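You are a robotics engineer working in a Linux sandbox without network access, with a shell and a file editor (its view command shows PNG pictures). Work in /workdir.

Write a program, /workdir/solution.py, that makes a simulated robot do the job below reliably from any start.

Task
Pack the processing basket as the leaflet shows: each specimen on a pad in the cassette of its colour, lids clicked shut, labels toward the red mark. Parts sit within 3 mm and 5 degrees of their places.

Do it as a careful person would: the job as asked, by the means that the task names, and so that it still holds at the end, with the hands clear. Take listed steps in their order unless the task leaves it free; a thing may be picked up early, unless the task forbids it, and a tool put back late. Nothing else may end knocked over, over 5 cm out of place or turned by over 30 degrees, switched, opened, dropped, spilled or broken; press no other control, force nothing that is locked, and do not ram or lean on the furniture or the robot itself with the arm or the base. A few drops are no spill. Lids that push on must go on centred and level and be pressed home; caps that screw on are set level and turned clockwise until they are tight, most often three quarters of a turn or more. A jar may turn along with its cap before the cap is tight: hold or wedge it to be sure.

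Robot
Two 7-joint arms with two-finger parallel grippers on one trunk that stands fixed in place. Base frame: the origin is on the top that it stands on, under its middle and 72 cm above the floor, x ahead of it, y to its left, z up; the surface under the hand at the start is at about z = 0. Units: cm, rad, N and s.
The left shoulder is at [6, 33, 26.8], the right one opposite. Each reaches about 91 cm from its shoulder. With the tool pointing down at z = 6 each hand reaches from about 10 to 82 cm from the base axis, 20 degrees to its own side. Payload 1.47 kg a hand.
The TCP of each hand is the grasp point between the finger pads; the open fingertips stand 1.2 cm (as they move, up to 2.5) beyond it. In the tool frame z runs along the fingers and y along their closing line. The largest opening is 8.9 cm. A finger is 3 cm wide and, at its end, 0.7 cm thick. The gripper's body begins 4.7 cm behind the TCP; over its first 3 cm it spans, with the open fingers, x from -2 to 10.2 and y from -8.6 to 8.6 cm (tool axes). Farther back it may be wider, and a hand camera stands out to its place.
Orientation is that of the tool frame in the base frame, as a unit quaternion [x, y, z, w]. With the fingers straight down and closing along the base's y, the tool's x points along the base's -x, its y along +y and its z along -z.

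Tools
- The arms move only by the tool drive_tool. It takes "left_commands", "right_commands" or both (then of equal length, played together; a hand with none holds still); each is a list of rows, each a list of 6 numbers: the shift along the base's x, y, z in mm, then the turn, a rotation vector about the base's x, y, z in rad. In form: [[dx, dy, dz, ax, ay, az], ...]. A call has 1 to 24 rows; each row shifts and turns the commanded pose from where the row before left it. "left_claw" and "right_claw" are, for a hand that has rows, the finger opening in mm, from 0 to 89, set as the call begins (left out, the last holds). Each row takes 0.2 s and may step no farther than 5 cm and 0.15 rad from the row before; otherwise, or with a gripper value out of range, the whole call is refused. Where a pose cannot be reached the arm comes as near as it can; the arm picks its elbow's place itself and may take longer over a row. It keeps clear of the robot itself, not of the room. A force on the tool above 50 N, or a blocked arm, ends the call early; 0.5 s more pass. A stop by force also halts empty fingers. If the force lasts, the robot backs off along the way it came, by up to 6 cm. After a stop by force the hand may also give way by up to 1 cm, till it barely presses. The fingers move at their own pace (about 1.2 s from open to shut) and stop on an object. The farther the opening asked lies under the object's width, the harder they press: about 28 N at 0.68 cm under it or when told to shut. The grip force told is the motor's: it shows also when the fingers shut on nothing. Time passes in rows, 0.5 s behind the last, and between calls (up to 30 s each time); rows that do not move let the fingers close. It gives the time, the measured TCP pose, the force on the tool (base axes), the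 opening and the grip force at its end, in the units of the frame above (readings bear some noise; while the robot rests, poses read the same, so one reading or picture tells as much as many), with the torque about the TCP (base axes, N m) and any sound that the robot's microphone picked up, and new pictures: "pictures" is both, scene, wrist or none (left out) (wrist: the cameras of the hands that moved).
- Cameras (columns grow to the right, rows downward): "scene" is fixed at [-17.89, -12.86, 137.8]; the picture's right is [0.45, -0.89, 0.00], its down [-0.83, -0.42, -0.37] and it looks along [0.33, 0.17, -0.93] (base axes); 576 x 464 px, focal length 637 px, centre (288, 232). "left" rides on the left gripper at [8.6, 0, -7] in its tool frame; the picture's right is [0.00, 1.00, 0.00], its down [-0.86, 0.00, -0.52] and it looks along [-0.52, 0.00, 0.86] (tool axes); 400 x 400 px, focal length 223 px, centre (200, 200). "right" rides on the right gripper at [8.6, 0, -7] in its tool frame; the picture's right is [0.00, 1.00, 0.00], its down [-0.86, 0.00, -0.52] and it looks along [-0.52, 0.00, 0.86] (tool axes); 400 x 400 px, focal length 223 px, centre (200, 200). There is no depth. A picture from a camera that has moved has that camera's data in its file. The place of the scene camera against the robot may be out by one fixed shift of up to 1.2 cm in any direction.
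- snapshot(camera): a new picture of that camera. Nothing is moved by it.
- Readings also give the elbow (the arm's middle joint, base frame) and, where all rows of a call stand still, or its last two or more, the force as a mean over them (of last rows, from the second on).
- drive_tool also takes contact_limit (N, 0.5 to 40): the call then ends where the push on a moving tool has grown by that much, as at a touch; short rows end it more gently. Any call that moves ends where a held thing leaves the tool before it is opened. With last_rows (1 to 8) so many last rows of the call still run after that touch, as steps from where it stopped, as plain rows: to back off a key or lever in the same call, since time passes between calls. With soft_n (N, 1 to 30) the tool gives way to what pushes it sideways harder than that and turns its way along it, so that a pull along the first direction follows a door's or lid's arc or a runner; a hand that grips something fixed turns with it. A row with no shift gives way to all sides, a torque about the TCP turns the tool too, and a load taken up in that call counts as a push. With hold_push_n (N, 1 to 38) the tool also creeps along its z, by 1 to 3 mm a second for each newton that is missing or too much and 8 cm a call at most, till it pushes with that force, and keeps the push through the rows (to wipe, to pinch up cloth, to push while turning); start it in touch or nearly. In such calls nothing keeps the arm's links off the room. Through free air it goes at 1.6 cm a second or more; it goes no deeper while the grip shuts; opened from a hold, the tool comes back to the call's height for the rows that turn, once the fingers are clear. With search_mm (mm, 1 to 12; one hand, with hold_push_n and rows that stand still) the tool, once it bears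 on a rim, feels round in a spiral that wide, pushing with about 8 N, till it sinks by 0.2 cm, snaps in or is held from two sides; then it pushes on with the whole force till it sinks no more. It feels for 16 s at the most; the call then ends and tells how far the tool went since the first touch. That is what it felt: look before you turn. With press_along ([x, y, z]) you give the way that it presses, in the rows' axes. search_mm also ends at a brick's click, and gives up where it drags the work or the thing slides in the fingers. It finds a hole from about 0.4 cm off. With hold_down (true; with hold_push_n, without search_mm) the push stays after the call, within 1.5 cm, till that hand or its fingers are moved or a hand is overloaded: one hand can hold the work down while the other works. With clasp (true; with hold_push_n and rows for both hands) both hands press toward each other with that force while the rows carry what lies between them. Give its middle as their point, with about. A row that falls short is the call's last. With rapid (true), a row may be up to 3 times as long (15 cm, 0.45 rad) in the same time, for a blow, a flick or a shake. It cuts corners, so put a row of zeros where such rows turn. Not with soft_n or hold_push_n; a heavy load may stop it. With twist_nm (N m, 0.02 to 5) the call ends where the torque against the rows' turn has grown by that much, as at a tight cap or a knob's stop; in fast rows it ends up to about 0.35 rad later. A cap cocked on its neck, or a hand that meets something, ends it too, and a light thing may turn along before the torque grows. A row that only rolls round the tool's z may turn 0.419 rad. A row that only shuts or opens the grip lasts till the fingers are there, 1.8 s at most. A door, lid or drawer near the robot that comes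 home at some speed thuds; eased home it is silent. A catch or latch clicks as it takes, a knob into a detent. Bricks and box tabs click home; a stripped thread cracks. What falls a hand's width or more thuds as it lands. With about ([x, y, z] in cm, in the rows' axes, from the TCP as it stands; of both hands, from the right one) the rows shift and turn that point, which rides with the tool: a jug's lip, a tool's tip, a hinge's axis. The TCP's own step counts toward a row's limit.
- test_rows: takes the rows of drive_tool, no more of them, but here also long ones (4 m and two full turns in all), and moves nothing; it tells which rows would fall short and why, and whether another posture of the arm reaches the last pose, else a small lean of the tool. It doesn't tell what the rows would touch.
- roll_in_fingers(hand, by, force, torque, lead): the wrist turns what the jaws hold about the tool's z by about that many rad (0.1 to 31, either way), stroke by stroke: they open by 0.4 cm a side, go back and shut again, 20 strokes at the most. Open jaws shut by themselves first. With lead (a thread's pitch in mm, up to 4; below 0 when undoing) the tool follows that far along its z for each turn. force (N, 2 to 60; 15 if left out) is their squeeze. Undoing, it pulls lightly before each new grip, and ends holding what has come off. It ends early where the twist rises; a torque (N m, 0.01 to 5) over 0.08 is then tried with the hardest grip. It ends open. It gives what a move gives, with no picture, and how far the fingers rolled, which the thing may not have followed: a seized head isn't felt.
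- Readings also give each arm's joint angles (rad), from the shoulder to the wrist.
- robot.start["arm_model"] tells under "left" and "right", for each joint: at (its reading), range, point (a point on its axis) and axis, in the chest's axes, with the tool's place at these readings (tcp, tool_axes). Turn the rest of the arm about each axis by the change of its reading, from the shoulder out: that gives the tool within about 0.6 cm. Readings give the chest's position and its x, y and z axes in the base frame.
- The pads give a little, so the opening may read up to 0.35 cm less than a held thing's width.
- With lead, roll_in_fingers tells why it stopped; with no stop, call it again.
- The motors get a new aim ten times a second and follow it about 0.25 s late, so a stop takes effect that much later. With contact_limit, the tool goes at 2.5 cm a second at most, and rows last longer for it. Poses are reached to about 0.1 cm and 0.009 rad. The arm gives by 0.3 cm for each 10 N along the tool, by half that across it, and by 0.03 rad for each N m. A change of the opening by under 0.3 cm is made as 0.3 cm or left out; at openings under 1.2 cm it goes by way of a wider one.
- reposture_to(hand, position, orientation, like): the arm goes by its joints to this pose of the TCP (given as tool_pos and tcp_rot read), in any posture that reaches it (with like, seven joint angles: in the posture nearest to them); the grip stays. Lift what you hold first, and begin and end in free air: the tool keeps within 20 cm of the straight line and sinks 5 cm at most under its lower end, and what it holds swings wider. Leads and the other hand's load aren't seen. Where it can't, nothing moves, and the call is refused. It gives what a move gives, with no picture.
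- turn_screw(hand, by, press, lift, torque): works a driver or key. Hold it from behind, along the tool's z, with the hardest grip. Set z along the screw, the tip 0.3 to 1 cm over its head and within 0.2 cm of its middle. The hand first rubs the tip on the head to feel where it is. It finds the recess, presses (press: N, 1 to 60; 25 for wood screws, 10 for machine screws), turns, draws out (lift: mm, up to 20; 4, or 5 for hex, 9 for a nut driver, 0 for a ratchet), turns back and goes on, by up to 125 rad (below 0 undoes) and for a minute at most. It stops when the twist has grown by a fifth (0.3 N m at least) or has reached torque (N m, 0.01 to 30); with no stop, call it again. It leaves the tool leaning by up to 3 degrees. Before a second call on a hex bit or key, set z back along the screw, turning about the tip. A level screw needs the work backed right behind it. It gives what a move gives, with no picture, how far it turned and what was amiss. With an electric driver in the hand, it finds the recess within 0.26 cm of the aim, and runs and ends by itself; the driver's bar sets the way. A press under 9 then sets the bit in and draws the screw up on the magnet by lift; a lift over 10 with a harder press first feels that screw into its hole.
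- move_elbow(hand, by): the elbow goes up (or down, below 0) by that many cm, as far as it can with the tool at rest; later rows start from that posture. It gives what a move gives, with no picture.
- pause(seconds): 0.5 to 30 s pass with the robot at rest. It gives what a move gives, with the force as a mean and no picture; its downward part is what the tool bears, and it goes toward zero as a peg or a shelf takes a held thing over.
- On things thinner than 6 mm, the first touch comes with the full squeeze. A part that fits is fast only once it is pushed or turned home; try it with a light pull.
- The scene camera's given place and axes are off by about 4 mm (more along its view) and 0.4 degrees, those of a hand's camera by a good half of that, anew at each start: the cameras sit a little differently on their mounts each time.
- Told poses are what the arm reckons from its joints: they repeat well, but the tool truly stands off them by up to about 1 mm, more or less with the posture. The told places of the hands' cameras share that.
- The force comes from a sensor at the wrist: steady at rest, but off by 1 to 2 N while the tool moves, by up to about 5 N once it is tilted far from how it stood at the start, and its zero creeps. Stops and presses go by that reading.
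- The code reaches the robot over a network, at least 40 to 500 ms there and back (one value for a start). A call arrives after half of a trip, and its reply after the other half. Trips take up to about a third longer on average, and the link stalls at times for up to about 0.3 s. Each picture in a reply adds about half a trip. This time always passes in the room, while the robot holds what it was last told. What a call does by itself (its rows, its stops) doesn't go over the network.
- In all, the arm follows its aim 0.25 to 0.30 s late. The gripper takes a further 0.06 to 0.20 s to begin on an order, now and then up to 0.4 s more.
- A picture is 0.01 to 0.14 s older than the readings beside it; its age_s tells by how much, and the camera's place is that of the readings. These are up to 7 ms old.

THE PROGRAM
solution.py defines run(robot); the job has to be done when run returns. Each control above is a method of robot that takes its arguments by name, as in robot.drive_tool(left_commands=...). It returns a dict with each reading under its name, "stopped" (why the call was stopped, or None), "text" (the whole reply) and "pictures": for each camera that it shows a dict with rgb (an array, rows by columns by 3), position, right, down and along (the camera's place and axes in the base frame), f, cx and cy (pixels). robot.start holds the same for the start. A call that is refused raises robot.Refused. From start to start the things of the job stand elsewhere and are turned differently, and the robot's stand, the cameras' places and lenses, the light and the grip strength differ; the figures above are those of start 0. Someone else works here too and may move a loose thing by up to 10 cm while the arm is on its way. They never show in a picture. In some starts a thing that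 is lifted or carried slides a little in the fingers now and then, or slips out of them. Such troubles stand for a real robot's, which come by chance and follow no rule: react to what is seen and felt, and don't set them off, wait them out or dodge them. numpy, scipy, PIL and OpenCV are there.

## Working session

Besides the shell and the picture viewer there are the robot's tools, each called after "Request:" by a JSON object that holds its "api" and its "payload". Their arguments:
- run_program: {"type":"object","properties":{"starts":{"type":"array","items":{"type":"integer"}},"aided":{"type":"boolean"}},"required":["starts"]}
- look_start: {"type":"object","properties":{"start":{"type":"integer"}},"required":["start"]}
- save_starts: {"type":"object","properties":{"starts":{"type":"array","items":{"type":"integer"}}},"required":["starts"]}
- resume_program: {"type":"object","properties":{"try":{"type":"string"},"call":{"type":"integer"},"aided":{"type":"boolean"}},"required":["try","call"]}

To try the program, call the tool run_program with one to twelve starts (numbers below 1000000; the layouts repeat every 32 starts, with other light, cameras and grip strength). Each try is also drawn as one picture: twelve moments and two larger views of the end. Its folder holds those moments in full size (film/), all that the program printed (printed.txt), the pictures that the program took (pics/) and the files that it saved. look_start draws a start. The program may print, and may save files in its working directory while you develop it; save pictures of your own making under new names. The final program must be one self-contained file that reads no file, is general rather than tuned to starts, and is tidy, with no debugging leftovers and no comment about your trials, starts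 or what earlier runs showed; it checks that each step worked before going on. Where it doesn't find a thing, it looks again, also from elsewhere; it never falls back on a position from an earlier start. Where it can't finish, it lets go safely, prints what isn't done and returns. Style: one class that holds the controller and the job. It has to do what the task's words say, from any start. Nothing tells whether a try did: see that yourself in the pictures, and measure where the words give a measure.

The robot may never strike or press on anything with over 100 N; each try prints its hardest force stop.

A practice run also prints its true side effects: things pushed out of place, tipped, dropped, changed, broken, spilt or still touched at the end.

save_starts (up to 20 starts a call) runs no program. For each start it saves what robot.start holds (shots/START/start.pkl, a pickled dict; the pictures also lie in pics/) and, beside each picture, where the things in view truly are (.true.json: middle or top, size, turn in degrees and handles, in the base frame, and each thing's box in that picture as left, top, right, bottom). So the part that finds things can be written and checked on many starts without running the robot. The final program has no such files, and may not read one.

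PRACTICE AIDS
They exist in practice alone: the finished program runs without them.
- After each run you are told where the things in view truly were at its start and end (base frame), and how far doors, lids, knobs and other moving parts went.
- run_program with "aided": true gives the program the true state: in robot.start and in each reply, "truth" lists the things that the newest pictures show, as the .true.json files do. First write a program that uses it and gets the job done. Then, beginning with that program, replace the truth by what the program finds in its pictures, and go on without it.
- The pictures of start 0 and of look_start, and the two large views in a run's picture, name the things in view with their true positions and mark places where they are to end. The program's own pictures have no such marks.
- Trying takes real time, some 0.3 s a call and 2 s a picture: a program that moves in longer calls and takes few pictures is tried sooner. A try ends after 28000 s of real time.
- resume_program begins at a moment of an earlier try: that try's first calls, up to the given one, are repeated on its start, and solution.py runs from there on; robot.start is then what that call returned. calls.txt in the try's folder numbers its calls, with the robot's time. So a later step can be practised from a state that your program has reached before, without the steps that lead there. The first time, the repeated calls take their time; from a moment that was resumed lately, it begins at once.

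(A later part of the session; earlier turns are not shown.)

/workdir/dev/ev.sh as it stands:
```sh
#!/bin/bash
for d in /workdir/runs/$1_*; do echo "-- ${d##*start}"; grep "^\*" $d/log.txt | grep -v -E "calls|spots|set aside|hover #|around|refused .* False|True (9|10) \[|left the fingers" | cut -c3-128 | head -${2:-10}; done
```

Request:
{"api": "run_program", "payload": {"starts": [197,198,199,200,201,202,203,204,205,206,207,208], "aided": false}}

```text
start 197: the program ran to its end; ended at 1163 s after 700 calls; force stops 0; side effects: none; picture: runs/046_start197/film.png
truly, at the start (base frame, cm): processing basket middle [28.6, 10.7, 3.9], turned -106.0 degrees; upper tier middle [40.5, 35.1, 1.7], turned -88.0 degrees; large cassette middle [29.5, 49.1, 1.3], turned -88.0 degrees; biopsy pad middle [22.4, -7.5, 1.3], turned -86.0 degrees; inked specimen middle [31.2, -23.0, 1.3], turned -86.0 degrees; large cassette middle [20.0, 29.2, 1.3], turned -88.0 degrees; biopsy pad middle [22.9, -15.5, 1.3], turned -86.0 degrees; inked specimen middle [30.1, -7.0, 1.3], turned -86.0 degrees; biopsy pad middle [23.4, -23.5, 1.3], turned -86.0 degrees; inked specimen middle [31.7, -31.0, 1.3], turned -86.0 degrees; large cassette middle [19.7, 38.7, 1.3], turned -88.0 degrees; biopsy pad middle [23.9, -31.5, 1.3], turned -86.0 degrees; inked specimen middle [30.7, -15.0, 1.3], turned -86.0 degrees; basket cover middle [30.2, 34.6, 1.8], turned -88.0 degrees; cassette lid middle [38.4, -6.5, 1.4], turned -86.0 degrees; cassette lid middle [38.9, -14.5, 1.4], turned -86.0 degrees
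truly, at the end (base frame, cm): processing basket middle [28.6, 10.7, 3.9], turned -106.0 degrees; upper tier middle [28.7, 10.8, 5.2], turned -106.0 degrees; basket cover middle [28.7, 10.7, 7.9], turned -106.0 degrees; cassette tray middle [29.9, 39.1, 0.5], turned -88.0 degrees; towel middle [20.3, -63.3, 0.1], its own corners [[-1.1, -48.8, 0.1], [0.5, -78.9, 0.2], [40.8, -77.1, 0.1], [39.1, -47.0, 0.1]], 100% lying open; specimen tray middle [31.4, -19.0, 0.6], turned -86.0 degrees
The basket is packed.
['12:pad left the fingers']
[ 0.01 -0.08] calls 700 refused 0 views 119 real 2404

start 198: the program ran to its end; ended at 1299 s after 739 calls; force stops 0; side effects: none; picture: runs/046_start198/film.png
truly, at the start (base frame, cm): processing basket middle [32.3, -2.3, 3.9], turned -156.0 degrees; upper tier middle [47.2, 20.1, 1.7], turned -96.0 degrees; large cassette middle [41.7, 35.5, 1.3], turned 164.0 degrees; biopsy pad middle [21.3, -19.5, 1.3], turned -96.0 degrees; inked specimen middle [27.4, -36.2, 1.3], turned -96.0 degrees; large cassette middle [25.0, 16.4, 1.3], turned 83.0 degrees; biopsy pad middle [20.5, -27.4, 1.3], turned -96.0 degrees; inked specimen middle [29.1, -20.3, 1.3], turned -96.0 degrees; large cassette middle [28.1, 36.1, 1.3], turned -96.0 degrees; biopsy pad middle [19.7, -35.4, 1.3], turned -96.0 degrees; inked specimen middle [26.6, -44.2, 1.3], turned -96.0 degrees; large cassette middle [27.1, 26.7, 1.3], turned -96.0 degrees; biopsy pad middle [18.9, -43.4, 1.3], turned -96.0 degrees; inked specimen middle [28.3, -28.2, 1.3], turned -96.0 degrees; basket cover middle [37.0, 21.1, 1.8], turned -96.0 degrees; cassette lid middle [37.3, -21.1, 1.4], turned -96.0 degrees
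truly, at the end (base frame, cm): processing basket middle [32.3, -2.3, 3.9], turned -156.0 degrees; upper tier middle [32.3, -2.3, 5.2], turned -156.0 degrees; basket cover middle [32.2, -2.3, 7.9], turned -156.0 degrees; specimen tray middle [28.4, -32.3, 0.6], turned -96.0 degrees; cassette tray middle [37.3, 25.6, 0.5], turned -96.0 degrees
The basket is packed.
['7:lid left the fingers', '17:lid left the fingers']
[-0.04 -0.03] calls 737 refused 2 views 129 real 2644

start 199: the program ran to its end; ended at 1132 s after 714 calls; force stops 0; side effects: none; picture: runs/046_start199/film.png
truly, at the start (base frame, cm): processing basket middle [23.6, 6.6, 3.9], turned -105.0 degrees; upper tier middle [42.6, 33.2, 1.7], turned -90.0 degrees; large cassette middle [32.2, 47.7, 1.3], turned -90.0 degrees; biopsy pad middle [20.9, -11.1, 1.3], turned -90.0 degrees; inked specimen middle [28.8, -27.0, 1.3], turned -90.0 degrees; large cassette middle [21.9, 28.2, 1.3], turned -90.0 degrees; biopsy pad middle [21.0, -19.1, 1.3], turned -90.0 degrees; inked specimen middle [28.7, -11.0, 1.3], turned -90.0 degrees; large cassette middle [21.9, 47.2, 1.3], turned -90.0 degrees; biopsy pad middle [21.0, -27.1, 1.3], turned -90.0 degrees; inked specimen middle [28.9, -35.0, 1.3], turned -90.0 degrees; large cassette middle [21.9, 37.7, 1.3], turned -90.0 degrees; biopsy pad middle [21.1, -35.1, 1.3], turned -90.0 degrees; inked specimen middle [28.8, -19.0, 1.3], turned -90.0 degrees; basket cover middle [32.3, 33.2, 1.8], turned -90.0 degrees; cassette lid middle [37.0, -11.0, 1.4], turned -90.0 degrees
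truly, at the end (base frame, cm): processing basket middle [23.6, 6.6, 3.9], turned -105.0 degrees; upper tier middle [23.7, 6.6, 5.2], turned -105.0 degrees; basket cover middle [23.6, 6.6, 7.9], turned -105.0 degrees; cassette tray middle [32.2, 37.7, 0.5], turned -90.0 degrees; specimen tray middle [29.3, -23.0, 0.6], turned -90.0 degrees; towel middle [15.6, -66.6, 0.1], its own corners [[-5.0, -50.9, 0.1], [-5.1, -81.0, 0.2], [35.2, -81.6, 0.1], [35.3, -51.5, 0.1]], 100% lying open
The basket is packed.
[ 0.01 -0.02] calls 712 refused 2 views 123 real 2331

start 200: the program ran to its end; ended at 999 s after 663 calls; force stops 0; side effects: none; picture: runs/046_start200/film.png
truly, at the start (base frame, cm): processing basket middle [32.6, 2.0, 3.9], turned 142.0 degrees; upper tier middle [44.6, 24.9, 1.7], turned -91.0 degrees; large cassette middle [34.4, 39.5, 1.3], turned -91.0 degrees; biopsy pad middle [23.2, -17.0, 1.3], turned -91.0 degrees; inked specimen middle [30.7, -33.1, 1.3], turned -91.0 degrees; large cassette middle [23.8, 20.1, 1.3], turned -91.0 degrees; biopsy pad middle [23.0, -25.0, 1.3], turned -91.0 degrees; inked specimen middle [31.0, -17.1, 1.3], turned -91.0 degrees; large cassette middle [24.0, 39.1, 1.3], turned -91.0 degrees; biopsy pad middle [22.9, -33.0, 1.3], turned -91.0 degrees; inked specimen middle [30.6, -41.1, 1.3], turned -91.0 degrees; large cassette middle [24.9, 28.6, 1.3], turned -180.0 degrees; biopsy pad middle [22.8, -41.0, 1.3], turned -91.0 degrees; inked specimen middle [30.8, -25.1, 1.3], turned -91.0 degrees; basket cover middle [34.3, 25.0, 1.8], turned -91.0 degrees; cassette lid middle [39.3, -17.3, 1.4], turned -91.0 degrees
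truly, at the end (base frame, cm): processing basket middle [32.6, 2.0, 3.9], turned 142.0 degrees; upper tier middle [32.7, 2.0, 5.2], turned -37.0 degrees; basket cover middle [32.6, 2.0, 7.9], turned -38.0 degrees; cassette tray middle [34.2, 29.5, 0.5], turned -91.0 degrees; specimen tray middle [31.3, -29.1, 0.6], turned -91.0 degrees; towel middle [16.8, -72.4, 0.1], its own corners [[-3.5, -56.3, 0.1], [-4.2, -86.5, 0.2], [36.1, -87.9, 0.1], [36.8, -57.8, 0.1]], 100% lying open
The basket is packed.
[-0.01 -0.09] calls 663 refused 0 views 114 real 1905

start 201: the program ran to its end; ended at 1236 s after 765 calls; force stops 0; side effects: none; picture: runs/046_start201/film.png
truly, at the start (base frame, cm): processing basket middle [18.8, -5.0, 3.9], turned 75.0 degrees; upper tier middle [47.2, 12.7, 1.7], turned -101.0 degrees; large cassette middle [45.9, 28.2, 1.3], turned -1.0 degrees; inked specimen middle [23.3, -42.1, 1.3], turned -102.0 degrees; large cassette middle [25.9, 11.6, 1.3], turned -101.0 degrees; inked specimen middle [26.6, -26.5, 1.3], turned -102.0 degrees; large cassette middle [29.4, 30.3, 1.3], turned -101.0 degrees; biopsy pad middle [15.7, -40.5, 1.3], turned -102.0 degrees; inked specimen middle [21.6, -50.0, 1.3], turned -102.0 degrees; large cassette middle [27.7, 20.9, 1.3], turned -101.0 degrees; biopsy pad middle [14.0, -48.4, 1.3], turned -102.0 degrees; inked specimen middle [25.0, -34.3, 1.3], turned -102.0 degrees; basket cover middle [37.1, 14.6, 1.8], turned -101.0 degrees; cassette lid middle [34.7, -28.2, 1.4], turned -102.0 degrees; cassette lid middle [33.1, -36.0, 1.4], turned -102.0 degrees; cassette lid middle [31.4, -43.9, 1.4], turned -102.0 degrees
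truly, at the end (base frame, cm): processing basket middle [18.8, -5.0, 3.9], turned 75.0 degrees; upper tier middle [18.9, -4.9, 5.2], turned 75.0 degrees; basket cover middle [18.9, -5.0, 7.9], turned -105.0 degrees; specimen tray middle [24.6, -38.3, 0.6], turned -102.0 degrees; cassette tray middle [37.8, 19.0, 0.5], turned -101.0 degrees; basket leaflet middle [59.2, -22.3, 13.3], turned -99.0 degrees
The basket is packed.
[ 0.02 -0.  ] calls 764 refused 1 views 124 real 2509

start 202: the program ran to its end; ended at 961 s after 649 calls; force stops 0; side effects: none; picture: runs/046_start202/film.png
truly, at the start (base frame, cm): processing basket middle [29.3, 0.5, 3.9], turned 133.0 degrees; upper tier middle [43.6, 23.3, 1.7], turned -91.0 degrees; large cassette middle [33.4, 38.0, 1.3], turned -91.0 degrees; biopsy pad middle [21.2, -18.1, 1.3], turned -90.0 degrees; inked specimen middle [29.0, -34.1, 1.3], turned -90.0 degrees; large cassette middle [22.9, 18.7, 1.3], turned -91.0 degrees; biopsy pad middle [21.2, -26.1, 1.3], turned -90.0 degrees; inked specimen middle [29.0, -18.1, 1.3], turned -90.0 degrees; large cassette middle [23.1, 37.7, 1.3], turned -91.0 degrees; biopsy pad middle [21.2, -34.1, 1.3], turned -90.0 degrees; inked specimen middle [28.9, -42.1, 1.3], turned -90.0 degrees; large cassette middle [23.0, 28.2, 1.3], turned -91.0 degrees; biopsy pad middle [21.1, -42.1, 1.3], turned -90.0 degrees; inked specimen middle [29.0, -26.1, 1.3], turned -90.0 degrees; basket cover middle [33.3, 23.5, 1.8], turned -91.0 degrees; cassette lid middle [37.3, -18.1, 1.4], turned -90.0 degrees
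truly, at the end (base frame, cm): processing basket middle [29.3, 0.5, 3.9], turned 133.0 degrees; upper tier middle [29.3, 0.5, 5.2], turned -47.0 degrees; basket cover middle [29.3, 0.5, 7.9], turned -47.0 degrees; cassette tray middle [33.3, 28.0, 0.5], turned -91.0 degrees; specimen tray middle [29.5, -30.1, 0.6], turned -90.0 degrees; towel middle [14.8, -73.7, 0.1], its own corners [[-5.4, -57.6, 0.1], [-6.1, -87.7, 0.2], [34.2, -89.2, 0.1], [34.9, -59.1, 0.1]], 100% lying open
The basket is packed.
[-0.    0.03] calls 648 refused 1 views 112 real 1879

start 203: the program ran to its end; ended at 1059 s after 655 calls; force stops 0; side effects: none; picture: runs/046_start203/film.png
truly, at the start (base frame, cm): processing basket middle [21.8, 6.6, 3.9], turned 76.0 degrees; upper tier middle [45.6, 30.5, 1.7], turned -92.0 degrees; large cassette middle [35.8, 45.4, 1.3], turned -92.0 degrees; biopsy pad middle [21.7, -10.9, 1.3], turned -92.0 degrees; inked specimen middle [28.9, -27.1, 1.3], turned -92.0 degrees; large cassette middle [25.1, 24.7, 1.3], turned -96.0 degrees; biopsy pad middle [21.4, -18.9, 1.3], turned -92.0 degrees; inked specimen middle [29.5, -11.1, 1.3], turned -92.0 degrees; large cassette middle [25.5, 45.3, 1.3], turned -92.0 degrees; biopsy pad middle [21.1, -26.8, 1.3], turned -92.0 degrees; inked specimen middle [28.6, -35.1, 1.3], turned -92.0 degrees; large cassette middle [25.1, 35.8, 1.3], turned -92.0 degrees; biopsy pad middle [20.8, -34.8, 1.3], turned -92.0 degrees; inked specimen middle [29.2, -19.1, 1.3], turned -92.0 degrees; basket cover middle [35.3, 30.9, 1.8], turned -92.0 degrees; cassette lid middle [37.8, -11.4, 1.4], turned -92.0 degrees
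truly, at the end (base frame, cm): processing basket middle [21.8, 6.6, 3.9], turned 76.0 degrees; upper tier middle [21.9, 6.7, 5.2], turned -104.0 degrees; basket cover middle [21.8, 6.7, 7.9], turned -103.0 degrees; cassette tray middle [35.4, 35.4, 0.5], turned -92.0 degrees; specimen tray middle [29.5, -23.2, 0.6], turned -92.0 degrees; towel middle [14.4, -65.9, 0.1], its own corners [[-5.4, -49.2, 0.1], [-6.9, -79.3, 0.2], [33.3, -81.8, 0.1], [34.8, -51.7, 0.1]], 100% lying open
The basket is packed.
[ 0.01 -0.03] calls 655 refused 0 views 113 real 2104

start 204: the program ran to its end; ended at 1071 s after 667 calls; force stops 0; side effects: none; picture: runs/046_start204/film.png
truly, at the start (base frame, cm): processing basket middle [23.8, -5.5, 3.9], turned 8.0 degrees; upper tier middle [45.3, 16.8, 1.7], turned -91.0 degrees; large cassette middle [40.5, 33.5, 1.3], turned 89.0 degrees; biopsy pad middle [23.7, -26.9, 1.3], turned -91.0 degrees; inked specimen middle [31.1, -43.0, 1.3], turned -91.0 degrees; large cassette middle [24.6, 12.3, 1.3], turned -91.0 degrees; biopsy pad middle [23.5, -34.9, 1.3], turned -91.0 degrees; inked specimen middle [31.5, -27.0, 1.3], turned -91.0 degrees; large cassette middle [30.3, 33.5, 1.3], turned 86.0 degrees; biopsy pad middle [23.3, -42.9, 1.3], turned -91.0 degrees; inked specimen middle [30.9, -51.0, 1.3], turned -91.0 degrees; large cassette middle [24.7, 21.8, 1.3], turned -91.0 degrees; biopsy pad middle [23.1, -50.9, 1.3], turned -91.0 degrees; inked specimen middle [31.3, -35.0, 1.3], turned -91.0 degrees; basket cover middle [35.1, 17.1, 1.8], turned -91.0 degrees; cassette lid middle [39.8, -27.3, 1.4], turned -91.0 degrees
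truly, at the end (base frame, cm): processing basket middle [23.8, -5.5, 3.9], turned 8.0 degrees; upper tier middle [23.9, -5.5, 5.2], turned 8.0 degrees; basket cover middle [23.9, -5.6, 7.9], turned 8.0 degrees; specimen tray middle [31.7, -39.1, 0.6], turned -91.0 degrees; cassette tray middle [35.0, 21.6, 0.5], turned -91.0 degrees
The basket is packed.
[-0.   -0.01] calls 667 refused 0 views 115 real 2170

start 205: the program ran to its end; ended at 1206 s after 700 calls; force stops 0; side effects: none; picture: runs/046_start205/film.png
truly, at the start (base frame, cm): processing basket middle [28.5, 6.8, 3.9], turned 177.0 degrees; upper tier middle [41.4, 30.0, 1.7], turned -79.0 degrees; large cassette middle [28.4, 42.3, 1.3], turned -79.0 degrees; biopsy pad middle [25.6, -14.3, 1.3], turned -83.0 degrees; inked specimen middle [35.4, -29.2, 1.3], turned -83.0 degrees; large cassette middle [21.6, 22.7, 1.3], turned -96.0 degrees; biopsy pad middle [26.7, -22.2, 1.3], turned -83.0 degrees; inked specimen middle [33.4, -13.3, 1.3], turned -83.0 degrees; large cassette middle [18.4, 39.9, 1.3], turned -79.0 degrees; biopsy pad middle [27.7, -30.2, 1.3], turned -83.0 degrees; inked specimen middle [36.5, -37.1, 1.3], turned -83.0 degrees; large cassette middle [20.2, 30.5, 1.3], turned -79.0 degrees; biopsy pad middle [28.7, -38.1, 1.3], turned -83.0 degrees; inked specimen middle [34.4, -21.2, 1.3], turned -83.0 degrees; basket cover middle [31.2, 28.1, 1.8], turned -79.0 degrees; cassette lid middle [41.6, -12.2, 1.4], turned -83.0 degrees
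truly, at the end (base frame, cm): processing basket middle [28.5, 6.8, 3.9], turned 177.0 degrees; upper tier middle [28.5, 6.9, 5.2], turned 177.0 degrees; basket cover middle [28.5, 6.9, 7.9], turned 178.0 degrees; cassette tray middle [30.3, 32.5, 0.5], turned -79.0 degrees; specimen tray middle [35.4, -25.1, 0.6], turned -83.0 degrees; towel middle [27.2, -70.1, 0.1], its own corners [[4.9, -57.0, 0.1], [8.6, -86.9, 0.2], [48.6, -82.5, 0.1], [45.0, -52.6, 0.1]], 100% lying open
The basket is packed.
['3:pad left the fingers', '12:pad left the fingers']
[-0.02 -0.01] calls 700 refused 0 views 131 real 2510

start 206: the program ran to its end; ended at 1057 s after 686 calls; force stops 0; side effects: none; picture: runs/046_start206/film.png
truly, at the start (base frame, cm): processing basket middle [33.7, 3.0, 3.9], turned 24.0 degrees; upper tier middle [50.2, 26.8, 1.7], turned -98.0 degrees; large cassette middle [41.8, 42.6, 1.3], turned -98.0 degrees; biopsy pad middle [24.3, -11.9, 1.3], turned -100.0 degrees; inked specimen middle [29.1, -29.0, 1.3], turned -100.0 degrees; large cassette middle [29.0, 24.7, 1.3], turned -98.0 degrees; biopsy pad middle [22.9, -19.8, 1.3], turned -100.0 degrees; inked specimen middle [32.0, -13.3, 1.3], turned -100.0 degrees; large cassette middle [31.6, 43.5, 1.3], turned -98.0 degrees; biopsy pad middle [21.4, -27.6, 1.3], turned -100.0 degrees; inked specimen middle [27.6, -36.9, 1.3], turned -100.0 degrees; large cassette middle [30.3, 34.1, 1.3], turned -98.0 degrees; biopsy pad middle [20.0, -35.5, 1.3], turned -100.0 degrees; inked specimen middle [30.5, -21.2, 1.3], turned -100.0 degrees; basket cover middle [40.0, 28.2, 1.8], turned -98.0 degrees; cassette lid middle [40.2, -14.8, 1.4], turned -100.0 degrees
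truly, at the end (base frame, cm): processing basket middle [38.7, 0.9, 3.9], turned 24.0 degrees; upper tier middle [38.7, 0.9, 5.2], turned -156.0 degrees; basket cover middle [38.7, 0.9, 7.9], turned -156.0 degrees; cassette tray middle [40.5, 32.7, 0.5], turned -98.0 degrees; specimen tray middle [30.3, -25.2, 0.6], turned -100.0 degrees; towel middle [10.0, -66.1, 0.1], its own corners [[-8.2, -47.6, 0.1], [-12.5, -77.5, 0.2], [27.3, -83.7, 0.1], [31.7, -53.9, 0.1]], 100% lying open
The basket is packed.
['17:lid left the fingers']
[-0.02 -0.07] calls 683 refused 3 views 123 real 2033

start 207: the program ran to its end; ended at 1251 s after 633 calls; force stops 0; side effects: none; picture: runs/046_start207/film.png
truly, at the start (base frame, cm): processing basket middle [26.6, 10.2, 3.9], turned -137.0 degrees; upper tier middle [44.4, 34.1, 1.7], turned -91.0 degrees; large cassette middle [34.4, 48.9, 1.3], turned -91.0 degrees; biopsy pad middle [22.9, -8.7, 1.3], turned -95.0 degrees; inked specimen middle [29.4, -25.3, 1.3], turned -95.0 degrees; large cassette middle [23.6, 29.7, 1.3], turned -91.0 degrees; biopsy pad middle [22.2, -16.7, 1.3], turned -95.0 degrees; inked specimen middle [30.7, -9.4, 1.3], turned -95.0 degrees; large cassette middle [24.0, 48.7, 1.3], turned -91.0 degrees; biopsy pad middle [21.6, -24.7, 1.3], turned -95.0 degrees; inked specimen middle [28.7, -33.3, 1.3], turned -95.0 degrees; large cassette middle [23.8, 39.2, 1.3], turned -91.0 degrees; biopsy pad middle [20.9, -32.7, 1.3], turned -95.0 degrees; inked specimen middle [30.0, -17.3, 1.3], turned -95.0 degrees; basket cover middle [34.1, 34.4, 1.8], turned -91.0 degrees; cassette lid middle [38.9, -10.1, 1.4], turned -95.0 degrees
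truly, at the end (base frame, cm): processing basket middle [26.6, 10.3, 3.9], turned -137.0 degrees; upper tier middle [26.6, 10.3, 5.2], turned -137.0 degrees; basket cover middle [26.6, 10.2, 7.9], turned -137.0 degrees; cassette tray middle [34.1, 38.9, 0.5], turned -91.0 degrees; specimen tray middle [30.2, -21.4, 0.6], turned -95.0 degrees; towel middle [14.2, -64.4, 0.1], its own corners [[-5.7, -47.9, 0.1], [-6.9, -78.0, 0.2], [33.3, -80.1, 0.1], [34.5, -50.0, 0.1]], 100% lying open
The basket is packed.
[-0.02 -0.02] calls 633 refused 0 views 112 real 2536

start 208: the program ran to its end; ended at 1103 s after 690 calls; force stops 0; side effects: none; picture: runs/046_start208/film.png
truly, at the start (base frame, cm): processing basket middle [28.0, 2.1, 3.9], turned 154.0 degrees; upper tier middle [42.0, 27.9, 1.7], turned -84.0 degrees; large cassette middle [30.1, 41.2, 1.3], turned -84.0 degrees; biopsy pad middle [23.2, -14.9, 1.3], turned -84.0 degrees; inked specimen middle [32.5, -30.0, 1.3], turned -84.0 degrees; large cassette middle [21.9, 20.7, 1.3], turned -84.0 degrees; biopsy pad middle [24.0, -22.8, 1.3], turned -84.0 degrees; inked specimen middle [31.0, -14.1, 1.3], turned -84.0 degrees; large cassette middle [19.9, 39.6, 1.3], turned -84.0 degrees; biopsy pad middle [24.7, -30.8, 1.3], turned -84.0 degrees; inked specimen middle [33.3, -38.0, 1.3], turned -84.0 degrees; large cassette middle [20.9, 30.2, 1.3], turned -84.0 degrees; biopsy pad middle [25.5, -38.8, 1.3], turned -84.0 degrees; inked specimen middle [31.7, -22.1, 1.3], turned -84.0 degrees; basket cover middle [31.7, 26.8, 1.8], turned -84.0 degrees; cassette lid middle [39.2, -13.3, 1.4], turned -84.0 degrees
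truly, at the end (base frame, cm): processing basket middle [28.0, 2.1, 3.9], turned 154.0 degrees; upper tier middle [28.1, 2.1, 5.2], turned 154.0 degrees; basket cover middle [28.0, 2.1, 7.9], turned 155.0 degrees; cassette tray middle [31.1, 31.3, 0.5], turned -84.0 degrees; specimen tray middle [32.6, -26.0, 0.6], turned -84.0 degrees; towel middle [22.0, -70.8, 0.1], its own corners [[0.5, -56.5, 0.1], [2.3, -86.5, 0.2], [42.5, -84.6, 0.1], [40.7, -54.5, 0.1]], 100% lying open
The basket is packed.
[-0.02 -0.02] calls 688 refused 2 views 117 real 2239
```

```bash
cd /workdir && dev/ev.sh 046 12 | head -120
```

```text
-- 197
  v77 examine 12:pad [23.94 -31.47 10.29 y-86.1 t0.2] -> [23.82 -33.32 0.85 y-88.3 t15.5]   19s
  lower 18:cover True 13 [-0.05 -0.11 -0.08]
-- 198
  slide #233 6:specimen [-0.08 -0.16 0.00 y-0.0 t0.0] None
  v52 examine 7:lid [38.58 -7.08 10.61 y18.2 t0.3] -> [40.14 -7.97 0.00 y-149.6 t0.0]   9s
  v114 examine 17:lid [38.13 -34.61 10.90 y-7.5 t0.6] -> [41.14 -35.63 0.68 y179.3 t17.3]   19s
-- 199
  v40 hold 5:specimen [0.30 -0.02 -0.08 y0.2 t7.7]  (17/20)
  slide #237 5:specimen [-0.15 0.14 0.00 y0.0 t0.0] None
  v47 hold 6:specimen [0.14 -0.00 -0.05 y0.2 t7.4]  (16/20)
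  close_on failed #490 13:pad (88/88)
  close_on failed #499 13:pad (88/88)
  lower 18:cover True 11 [-0.12  0.02 -0.04]
-- 200
  close_on failed #150 4:pad (88/88)
-- 201
  close_on failed #48 1:cassette (50/100)
  slide #289 6:specimen [0.15 -0.11 0.00 y-0.0 t0.0] None
  slide #643 15:specimen [0.18 0.03 0.00 y0.0 t0.0] None
-- 202
-- 203
  v43 hold 6:specimen [0.44 -0.10 0.06 y-0.0 t7.2]  (18/22)
  slide #225 6:specimen [0.19 -0.00 0.00 y-0.0 t0.0] None
  v60 hold 9:tier [0.17 0.02 0.81 y0.4 t3.6]  (105/210)
  v61 hold 9:tier [0.05 -0.01 1.12 y0.3 t0.3]  (206/206)
  lower 9:tier True 21 [-0.09 -0.14  0.07]
  lower 18:cover True 11 [-0.15 -0.05  0.09]
-- 204
  lower 9:tier True 24 [-0.18  0.05  0.03]
  v96 hold 15:specimen [0.15 0.00 -0.04 y-0.0 t7.4]  (17/20)
  slide #534 15:specimen [-0.07 0.26 0.00 y-0.0 t0.0] None
  lower 18:cover True 25 [-0.19 -0.02 -0.03]
-- 205
  v28 examine 3:pad [38.43 -6.71 0.44 y-157.8 t10.3] -> [38.42 -6.63 0.45 y-157.3 t11.0]   10s
  v28 examine 3:pad [35.65 2.25 13.01 y-163.1 t0.7] -> [38.42 -6.63 0.45 y-157.3 t11.0]   21s
  v87 examine 12:pad [29.20 -7.00 13.01 y-172.6 t0.2] -> [28.87 -7.60 0.42 y-168.5 t11.8]   8s
  v92 examine 12:pad [16.25 -9.30 11.36 y142.5 t0.1] -> [16.85 -10.50 0.00 y-99.4 t0.0]   5s
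-- 206
  v111 examine 17:lid [35.82 -38.42 3.01 y-100.7 t0.1] -> [35.85 -38.71 1.10 y-100.9 t0.0]   14s
-- 207
  lower 9:tier True 17 [0.05 0.13 0.04]
-- 208
  close_on failed #80 2:cassette (100/100)
```

View /workdir/runs/046_start206/film.png

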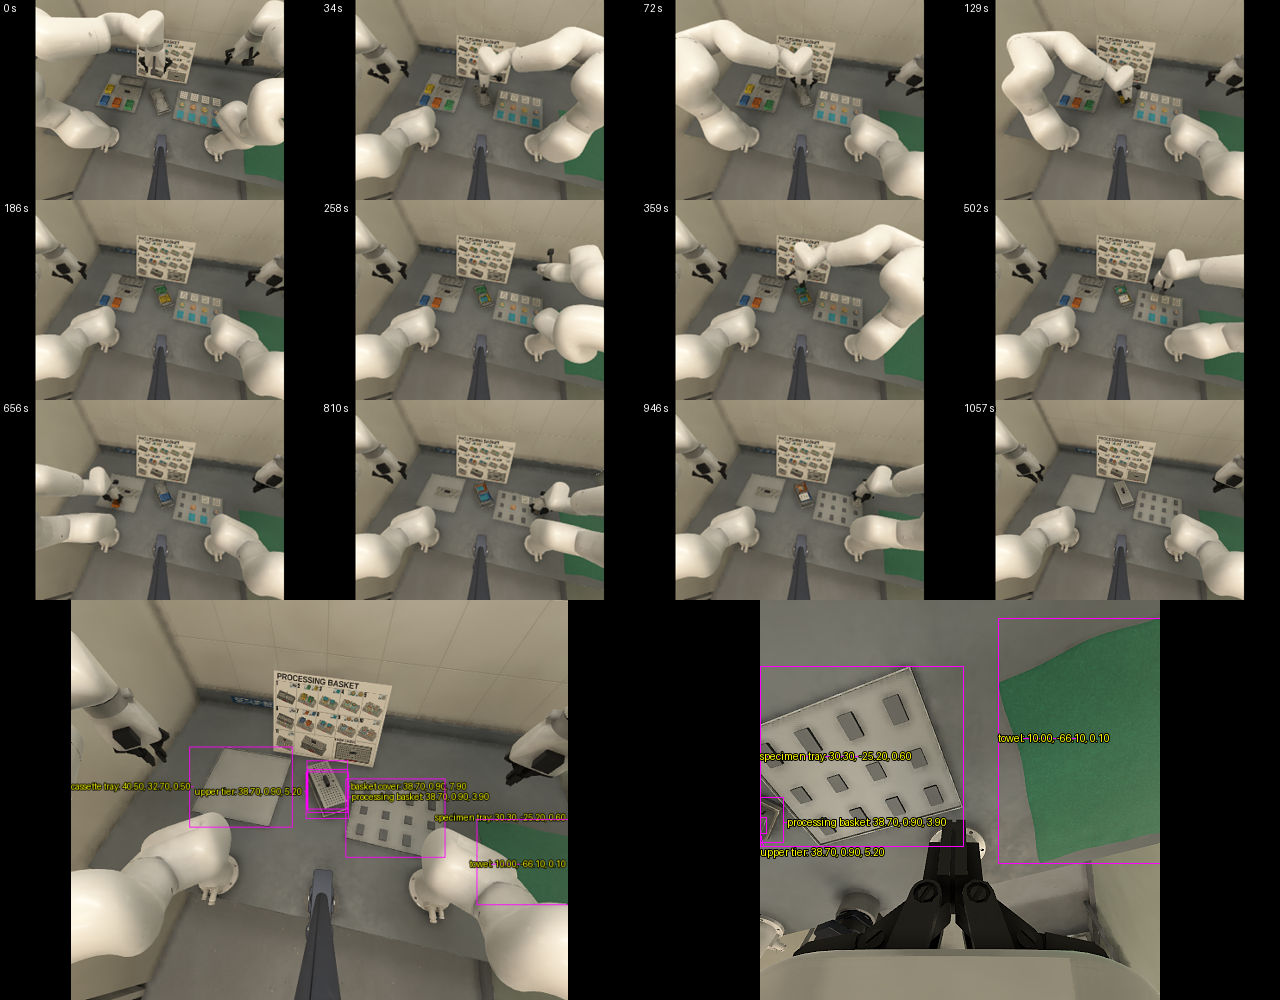

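```bash
cd /workdir && for p in "199 490" "199 499" "200 150" "208 80" "201 48"; do set -- $p; echo "--- $p"; grep -n -B7 "close_on failed #$2" runs/046_start$1/log.txt | cut -c1-220 | head -9; done
```

```text
--- 199 490
256-  v82 seat 12:pad True [-0.03 -0.01 -0.03 y1.3 t0.1]  (32/32)
257-  TRUE 12:pad None
258-== 13:pad teal #481 t=778.1 real=1463
259-  #482 drive right t 780.4 [30.09, 8.96, 13.93] F [0.2, -0.7, 0.4] w 5.4 0.0 q [ 1.   0.1  0.1  2.1 -0.   0.8 -1.8]   
260-  hover #484 13:pad right (0, 0) cost 0.0 [21.12 -19.11 13.00 y178.9 t0.0] [ 0.7 -0.9  0.1  3.   0.1  1.   0.7] 9s
261-  v83 inspect 13:pad True [20.95 -19.06 1.10 y-89.9 t0.0]  (44/44)
262-  v84 both [20.93 -19.07 1.02 y-89.9 t0.3]  (88/88)
263:*   close_on failed #490 13:pad (88/88)
--- 199 499
260-  hover #484 13:pad right (0, 0) cost 0.0 [21.12 -19.11 13.00 y178.9 t0.0] [ 0.7 -0.9  0.1  3.   0.1  1.   0.7] 9s
261-  v83 inspect 13:pad True [20.95 -19.06 1.10 y-89.9 t0.0]  (44/44)
262-  v84 both [20.93 -19.07 1.02 y-89.9 t0.3]  (88/88)
263-*   close_on failed #490 13:pad (88/88)
264-  hover #493 13:pad right (0, 0) cost 0.0 [20.93 -19.07 13.00 y-179.9 t0.0] [ 0.6 -0.9  0.1  3.   0.1  1.   0.7] 8s
265-  v85 inspect 13:pad True [20.93 -19.08 1.10 y-90.0 t0.0]  (44/44)
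266-  v86 both [20.94 -19.07 1.06 y-89.8 t0.8]  (88/88)
267:*   close_on failed #499 13:pad (88/88)
--- 200 150
77-  #137 drive right t 218.4 [38.42, 2.93, 13.1] F [0.1, -0.1, -0.3] w 5.36 0.0 q [-1.8 -0.8  2.4  1.4 -2.6 -1.2 -0.5]   
78-  hover #141 4:pad right (0, 0) cost 0.0 [23.11 -24.95 13.00 y178.2 t0.0] [-0.3 -0.4  0.6  2.7 -2.9 -0.8 -3. ] 10s
79-  v28 inspect 4:pad True [23.15 -24.98 1.10 y-91.0 t0.0]  (44/44)
80-  v29 both [23.15 -24.99 1.03 y-90.8 t1.3]  (88/88)
81-  #147 drive right t 234.2 [23.1, -24.96, 3.72] F [0.4, 0.2, 0.0] w 4.07 0.1 q [-0.8 -0.   1.2  2.7 -3.1 -0.4 -2.8]  stopped in row 1 (right hand): the held thing left the tool 
82-  #149 drive right t 236.1 [23.09, -24.94, 3.84] F [0.6, 0.0, -0.1] w 4.07 0.0 q [-0.8 -0.   1.2  2.7 -3.1 -0.4 -2.8]   
83-  #150 drive right t 237.3 [23.08, -24.94, 3.83] F [0.2, 0.1, -0.4] w 5.36 0.1 q [-0.8 -0.   1.2  2.7 -3.1 -0.4 -2.8]   
84:*   close_on failed #150 4:pad (88/88)
--- 208 80
41-  v15 seat 1:cassette True [-0.00 0.03 0.09 y0.0 t0.1]  (60/60)
42-  TRUE 1:cassette None
43-== 2:cassette green #70 t=125.0 real=229
44-  v16 detect cassette green 30 ['[22.42 20.76 0.40 y-87.0 t0.0]']
45-  hover #74 2:cassette left (0, 0) cost 0.0 [22.42 20.76 13.00 y-177.0 t0.0] [ 0.5 -0.9  0.2  3.   0.2  1.1  0.6] 4s
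46-  v17 inspect 2:cassette True [21.93 20.76 0.40 y-83.9 t0.0]  (29/60)
47-  v18 both [21.93 20.77 0.47 y-83.8 t0.4]  (100/100)
48:*   close_on failed #80 2:cassette (100/100)
--- 201 48
27-  v10 detect cassette yellow 30 ['[46.05 28.33 0.40 y179.8 t0.0]']
28-  #40 drive left t 79.5 [46.33, 17.87, 28.01] F [-0.1, 0.0, -0.1] w 5.88 0.0 q [ 0.4 -0.2  0.   2.1  0.   1.2  0. ]   
29-  hover #42 1:cassette left (0, 0) cost 0.0 [46.05 28.33 13.00 y-90.2 t0.0] [ 0.1 -0.1 -0.   2.4 -0.   0.8  1.7] 8s
30-  v11 inspect 1:cassette True [45.90 28.26 0.40 y-1.3 t0.0]  (28/60)
31-  hover #45 1:cassette left (0, 0) cost 0.0 [45.90 28.26 13.00 y88.7 t0.0] [ 0.2 -0.1 -0.1  2.4 -0.   0.8 -1.5] 7s
32-  v12 inspect 1:cassette True [45.91 28.20 0.40 y-1.2 t0.0]  (31/68)
33-  v13 both [45.91 28.20 0.55 y-1.2 t0.2]  (50/100)
34:*   close_on failed #48 1:cassette (50/100)
```

```bash
cd /workdir && sed -n 484,512p runs/046_start199/calls.txt | cut -c1-260; sed -n 268,276p runs/046_start199/log.txt | cut -c1-200; echo; sed -n 74,92p runs/046_start208/calls.txt | cut -c1-260;  sed -n 49,56p runs/046_start208/log.txt | cut -c1-200
```

```text
484 784.2 s test_rows
485 784.3 s snapshot
486 788.3 s drive_tool
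487 788.5 s snapshot
488 789.4 s drive_tool
489 792.3 s drive_tool
490 794.1 s drive_tool
491 798.0 s drive_tool
492 799.1 s reposture_to
493 799.2 s test_rows
494 799.4 s snapshot
495 803.4 s drive_tool
496 803.5 s snapshot
497 804.5 s drive_tool
498 807.3 s drive_tool
499 809.2 s drive_tool
500 813.1 s drive_tool
501 815.6 s reposture_to
502 817.1 s drive_tool
503 817.2 s snapshot
504 819.1 s drive_tool
505 820.7 s reposture_to
506 820.9 s test_rows
507 821.0 s snapshot
508 825.6 s drive_tool
509 825.7 s snapshot
510 826.7 s drive_tool
511 830.5 s drive_tool
512 832.3 s drive_tool
  #502 drive right t 817.1 [35.18, -2.88, 23.99] F [0.2, -0.7, 0.4] w 8.88 0.1 q [ 0.8 -0.2  0.   2.2  0.   1.1 -0. ]   
*   v87 spots 13:pad right 5 ['[40.21 -0.58 0.00 y-89.8 t0.0]'] 11s
  #504 drive right t 819.1 [35.18, -2.87, 24.0] F [0.3, -0.4, 0.5] w 6.4 0.2 q [ 0.8 -0.2  0.   2.2  0.   1.1  0. ]   
*   hover #506 13:pad right (1, 0) cost 5.1 [20.93 -17.50 14.00 y-89.8 t11.5] [ 0.8 -0.7  0.1  2.9 -0.1  1.1 -0.7] 20s
  v88 inspect 13:pad True [20.95 -19.09 1.10 y-90.0 t0.0]  (44/44)
  v89 both [20.96 -19.12 1.04 y-89.8 t1.5]  (86/88)
  #512 drive right t 832.3 [20.94, -19.77, 3.54] F [0.1, -0.4, 0.7] w 5.4 15.9 q [ 0.7 -0.4  0.1  3.1 -0.1  0.6 -0.6]   
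  #518 drive right t 845.8 [40.19, -1.23, 2.5] F [0.5, -0.6, 1.1] w 5.4 16.3 q [ 0.8  0.4  0.   2.1 -0.2  0.8 -0.6]  stopped in row 12 (right hand): TOUCH 
  #519 drive right t 846.9 [40.19, -1.21, 2.5] F [0.0, -0.7, 0.8] w 5.4 16.1 q [ 0.8  0.4  0.   2.1 -0.2  0.8 -0.6]  stopped in row 3 (right hand): TOUCH 

74 130.1 s test_rows
75 130.2 s snapshot
76 134.3 s drive_tool
77 134.4 s snapshot
78 135.4 s drive_tool
79 139.3 s drive_tool
80 144.6 s drive_tool
81 149.2 s drive_tool
82 150.7 s reposture_to
83 152.6 s reposture_to
84 154.5 s reposture_to
85 156.5 s reposture_to
86 163.6 s reposture_to
87 163.7 s test_rows
88 163.8 s snapshot
89 167.8 s drive_tool
90 168.1 s snapshot
91 169.1 s drive_tool
92 173.2 s drive_tool
  hover #87 2:cassette left (0, 0) cost 0.0 [21.93 20.77 13.00 y-173.8 t0.0] [-0.2 -0.4  0.7  2.6 -2.8 -0.8 -2.8] 32s
  v19 inspect 2:cassette True [21.96 20.73 0.40 y-83.8 t0.0]  (30/60)
  v20 both [21.99 20.76 0.54 y-83.8 t0.5]  (100/100)
  #93 drive left t 174.5 [21.95, 20.81, 3.23] F [0.1, -0.1, 0.9] w 5.21 21.3 q [-1.3 -0.1  1.8  2.7 -2.9 -0.4 -2.7]   
  v21 hold 2:cassette [-0.01 -0.02 -0.18 y0.2 t0.5]  (50/50)
  v21 basket True [28.02 2.11 0.03 y154.4 t0.1]  (177/177)
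  v22 hold 2:cassette [-0.04 -0.03 -0.17 y0.1 t0.3]  (50/50)
  #105 drive left t 197.8 [24.3, 3.86, 4.67] F [0.3, 0.1, 0.9] w 5.21 21.4 q [-1.4 -0.5  2.1  2.2 -2.4 -0.8  1.4]  stopped in row 4 (left hand): TOUCH 
```

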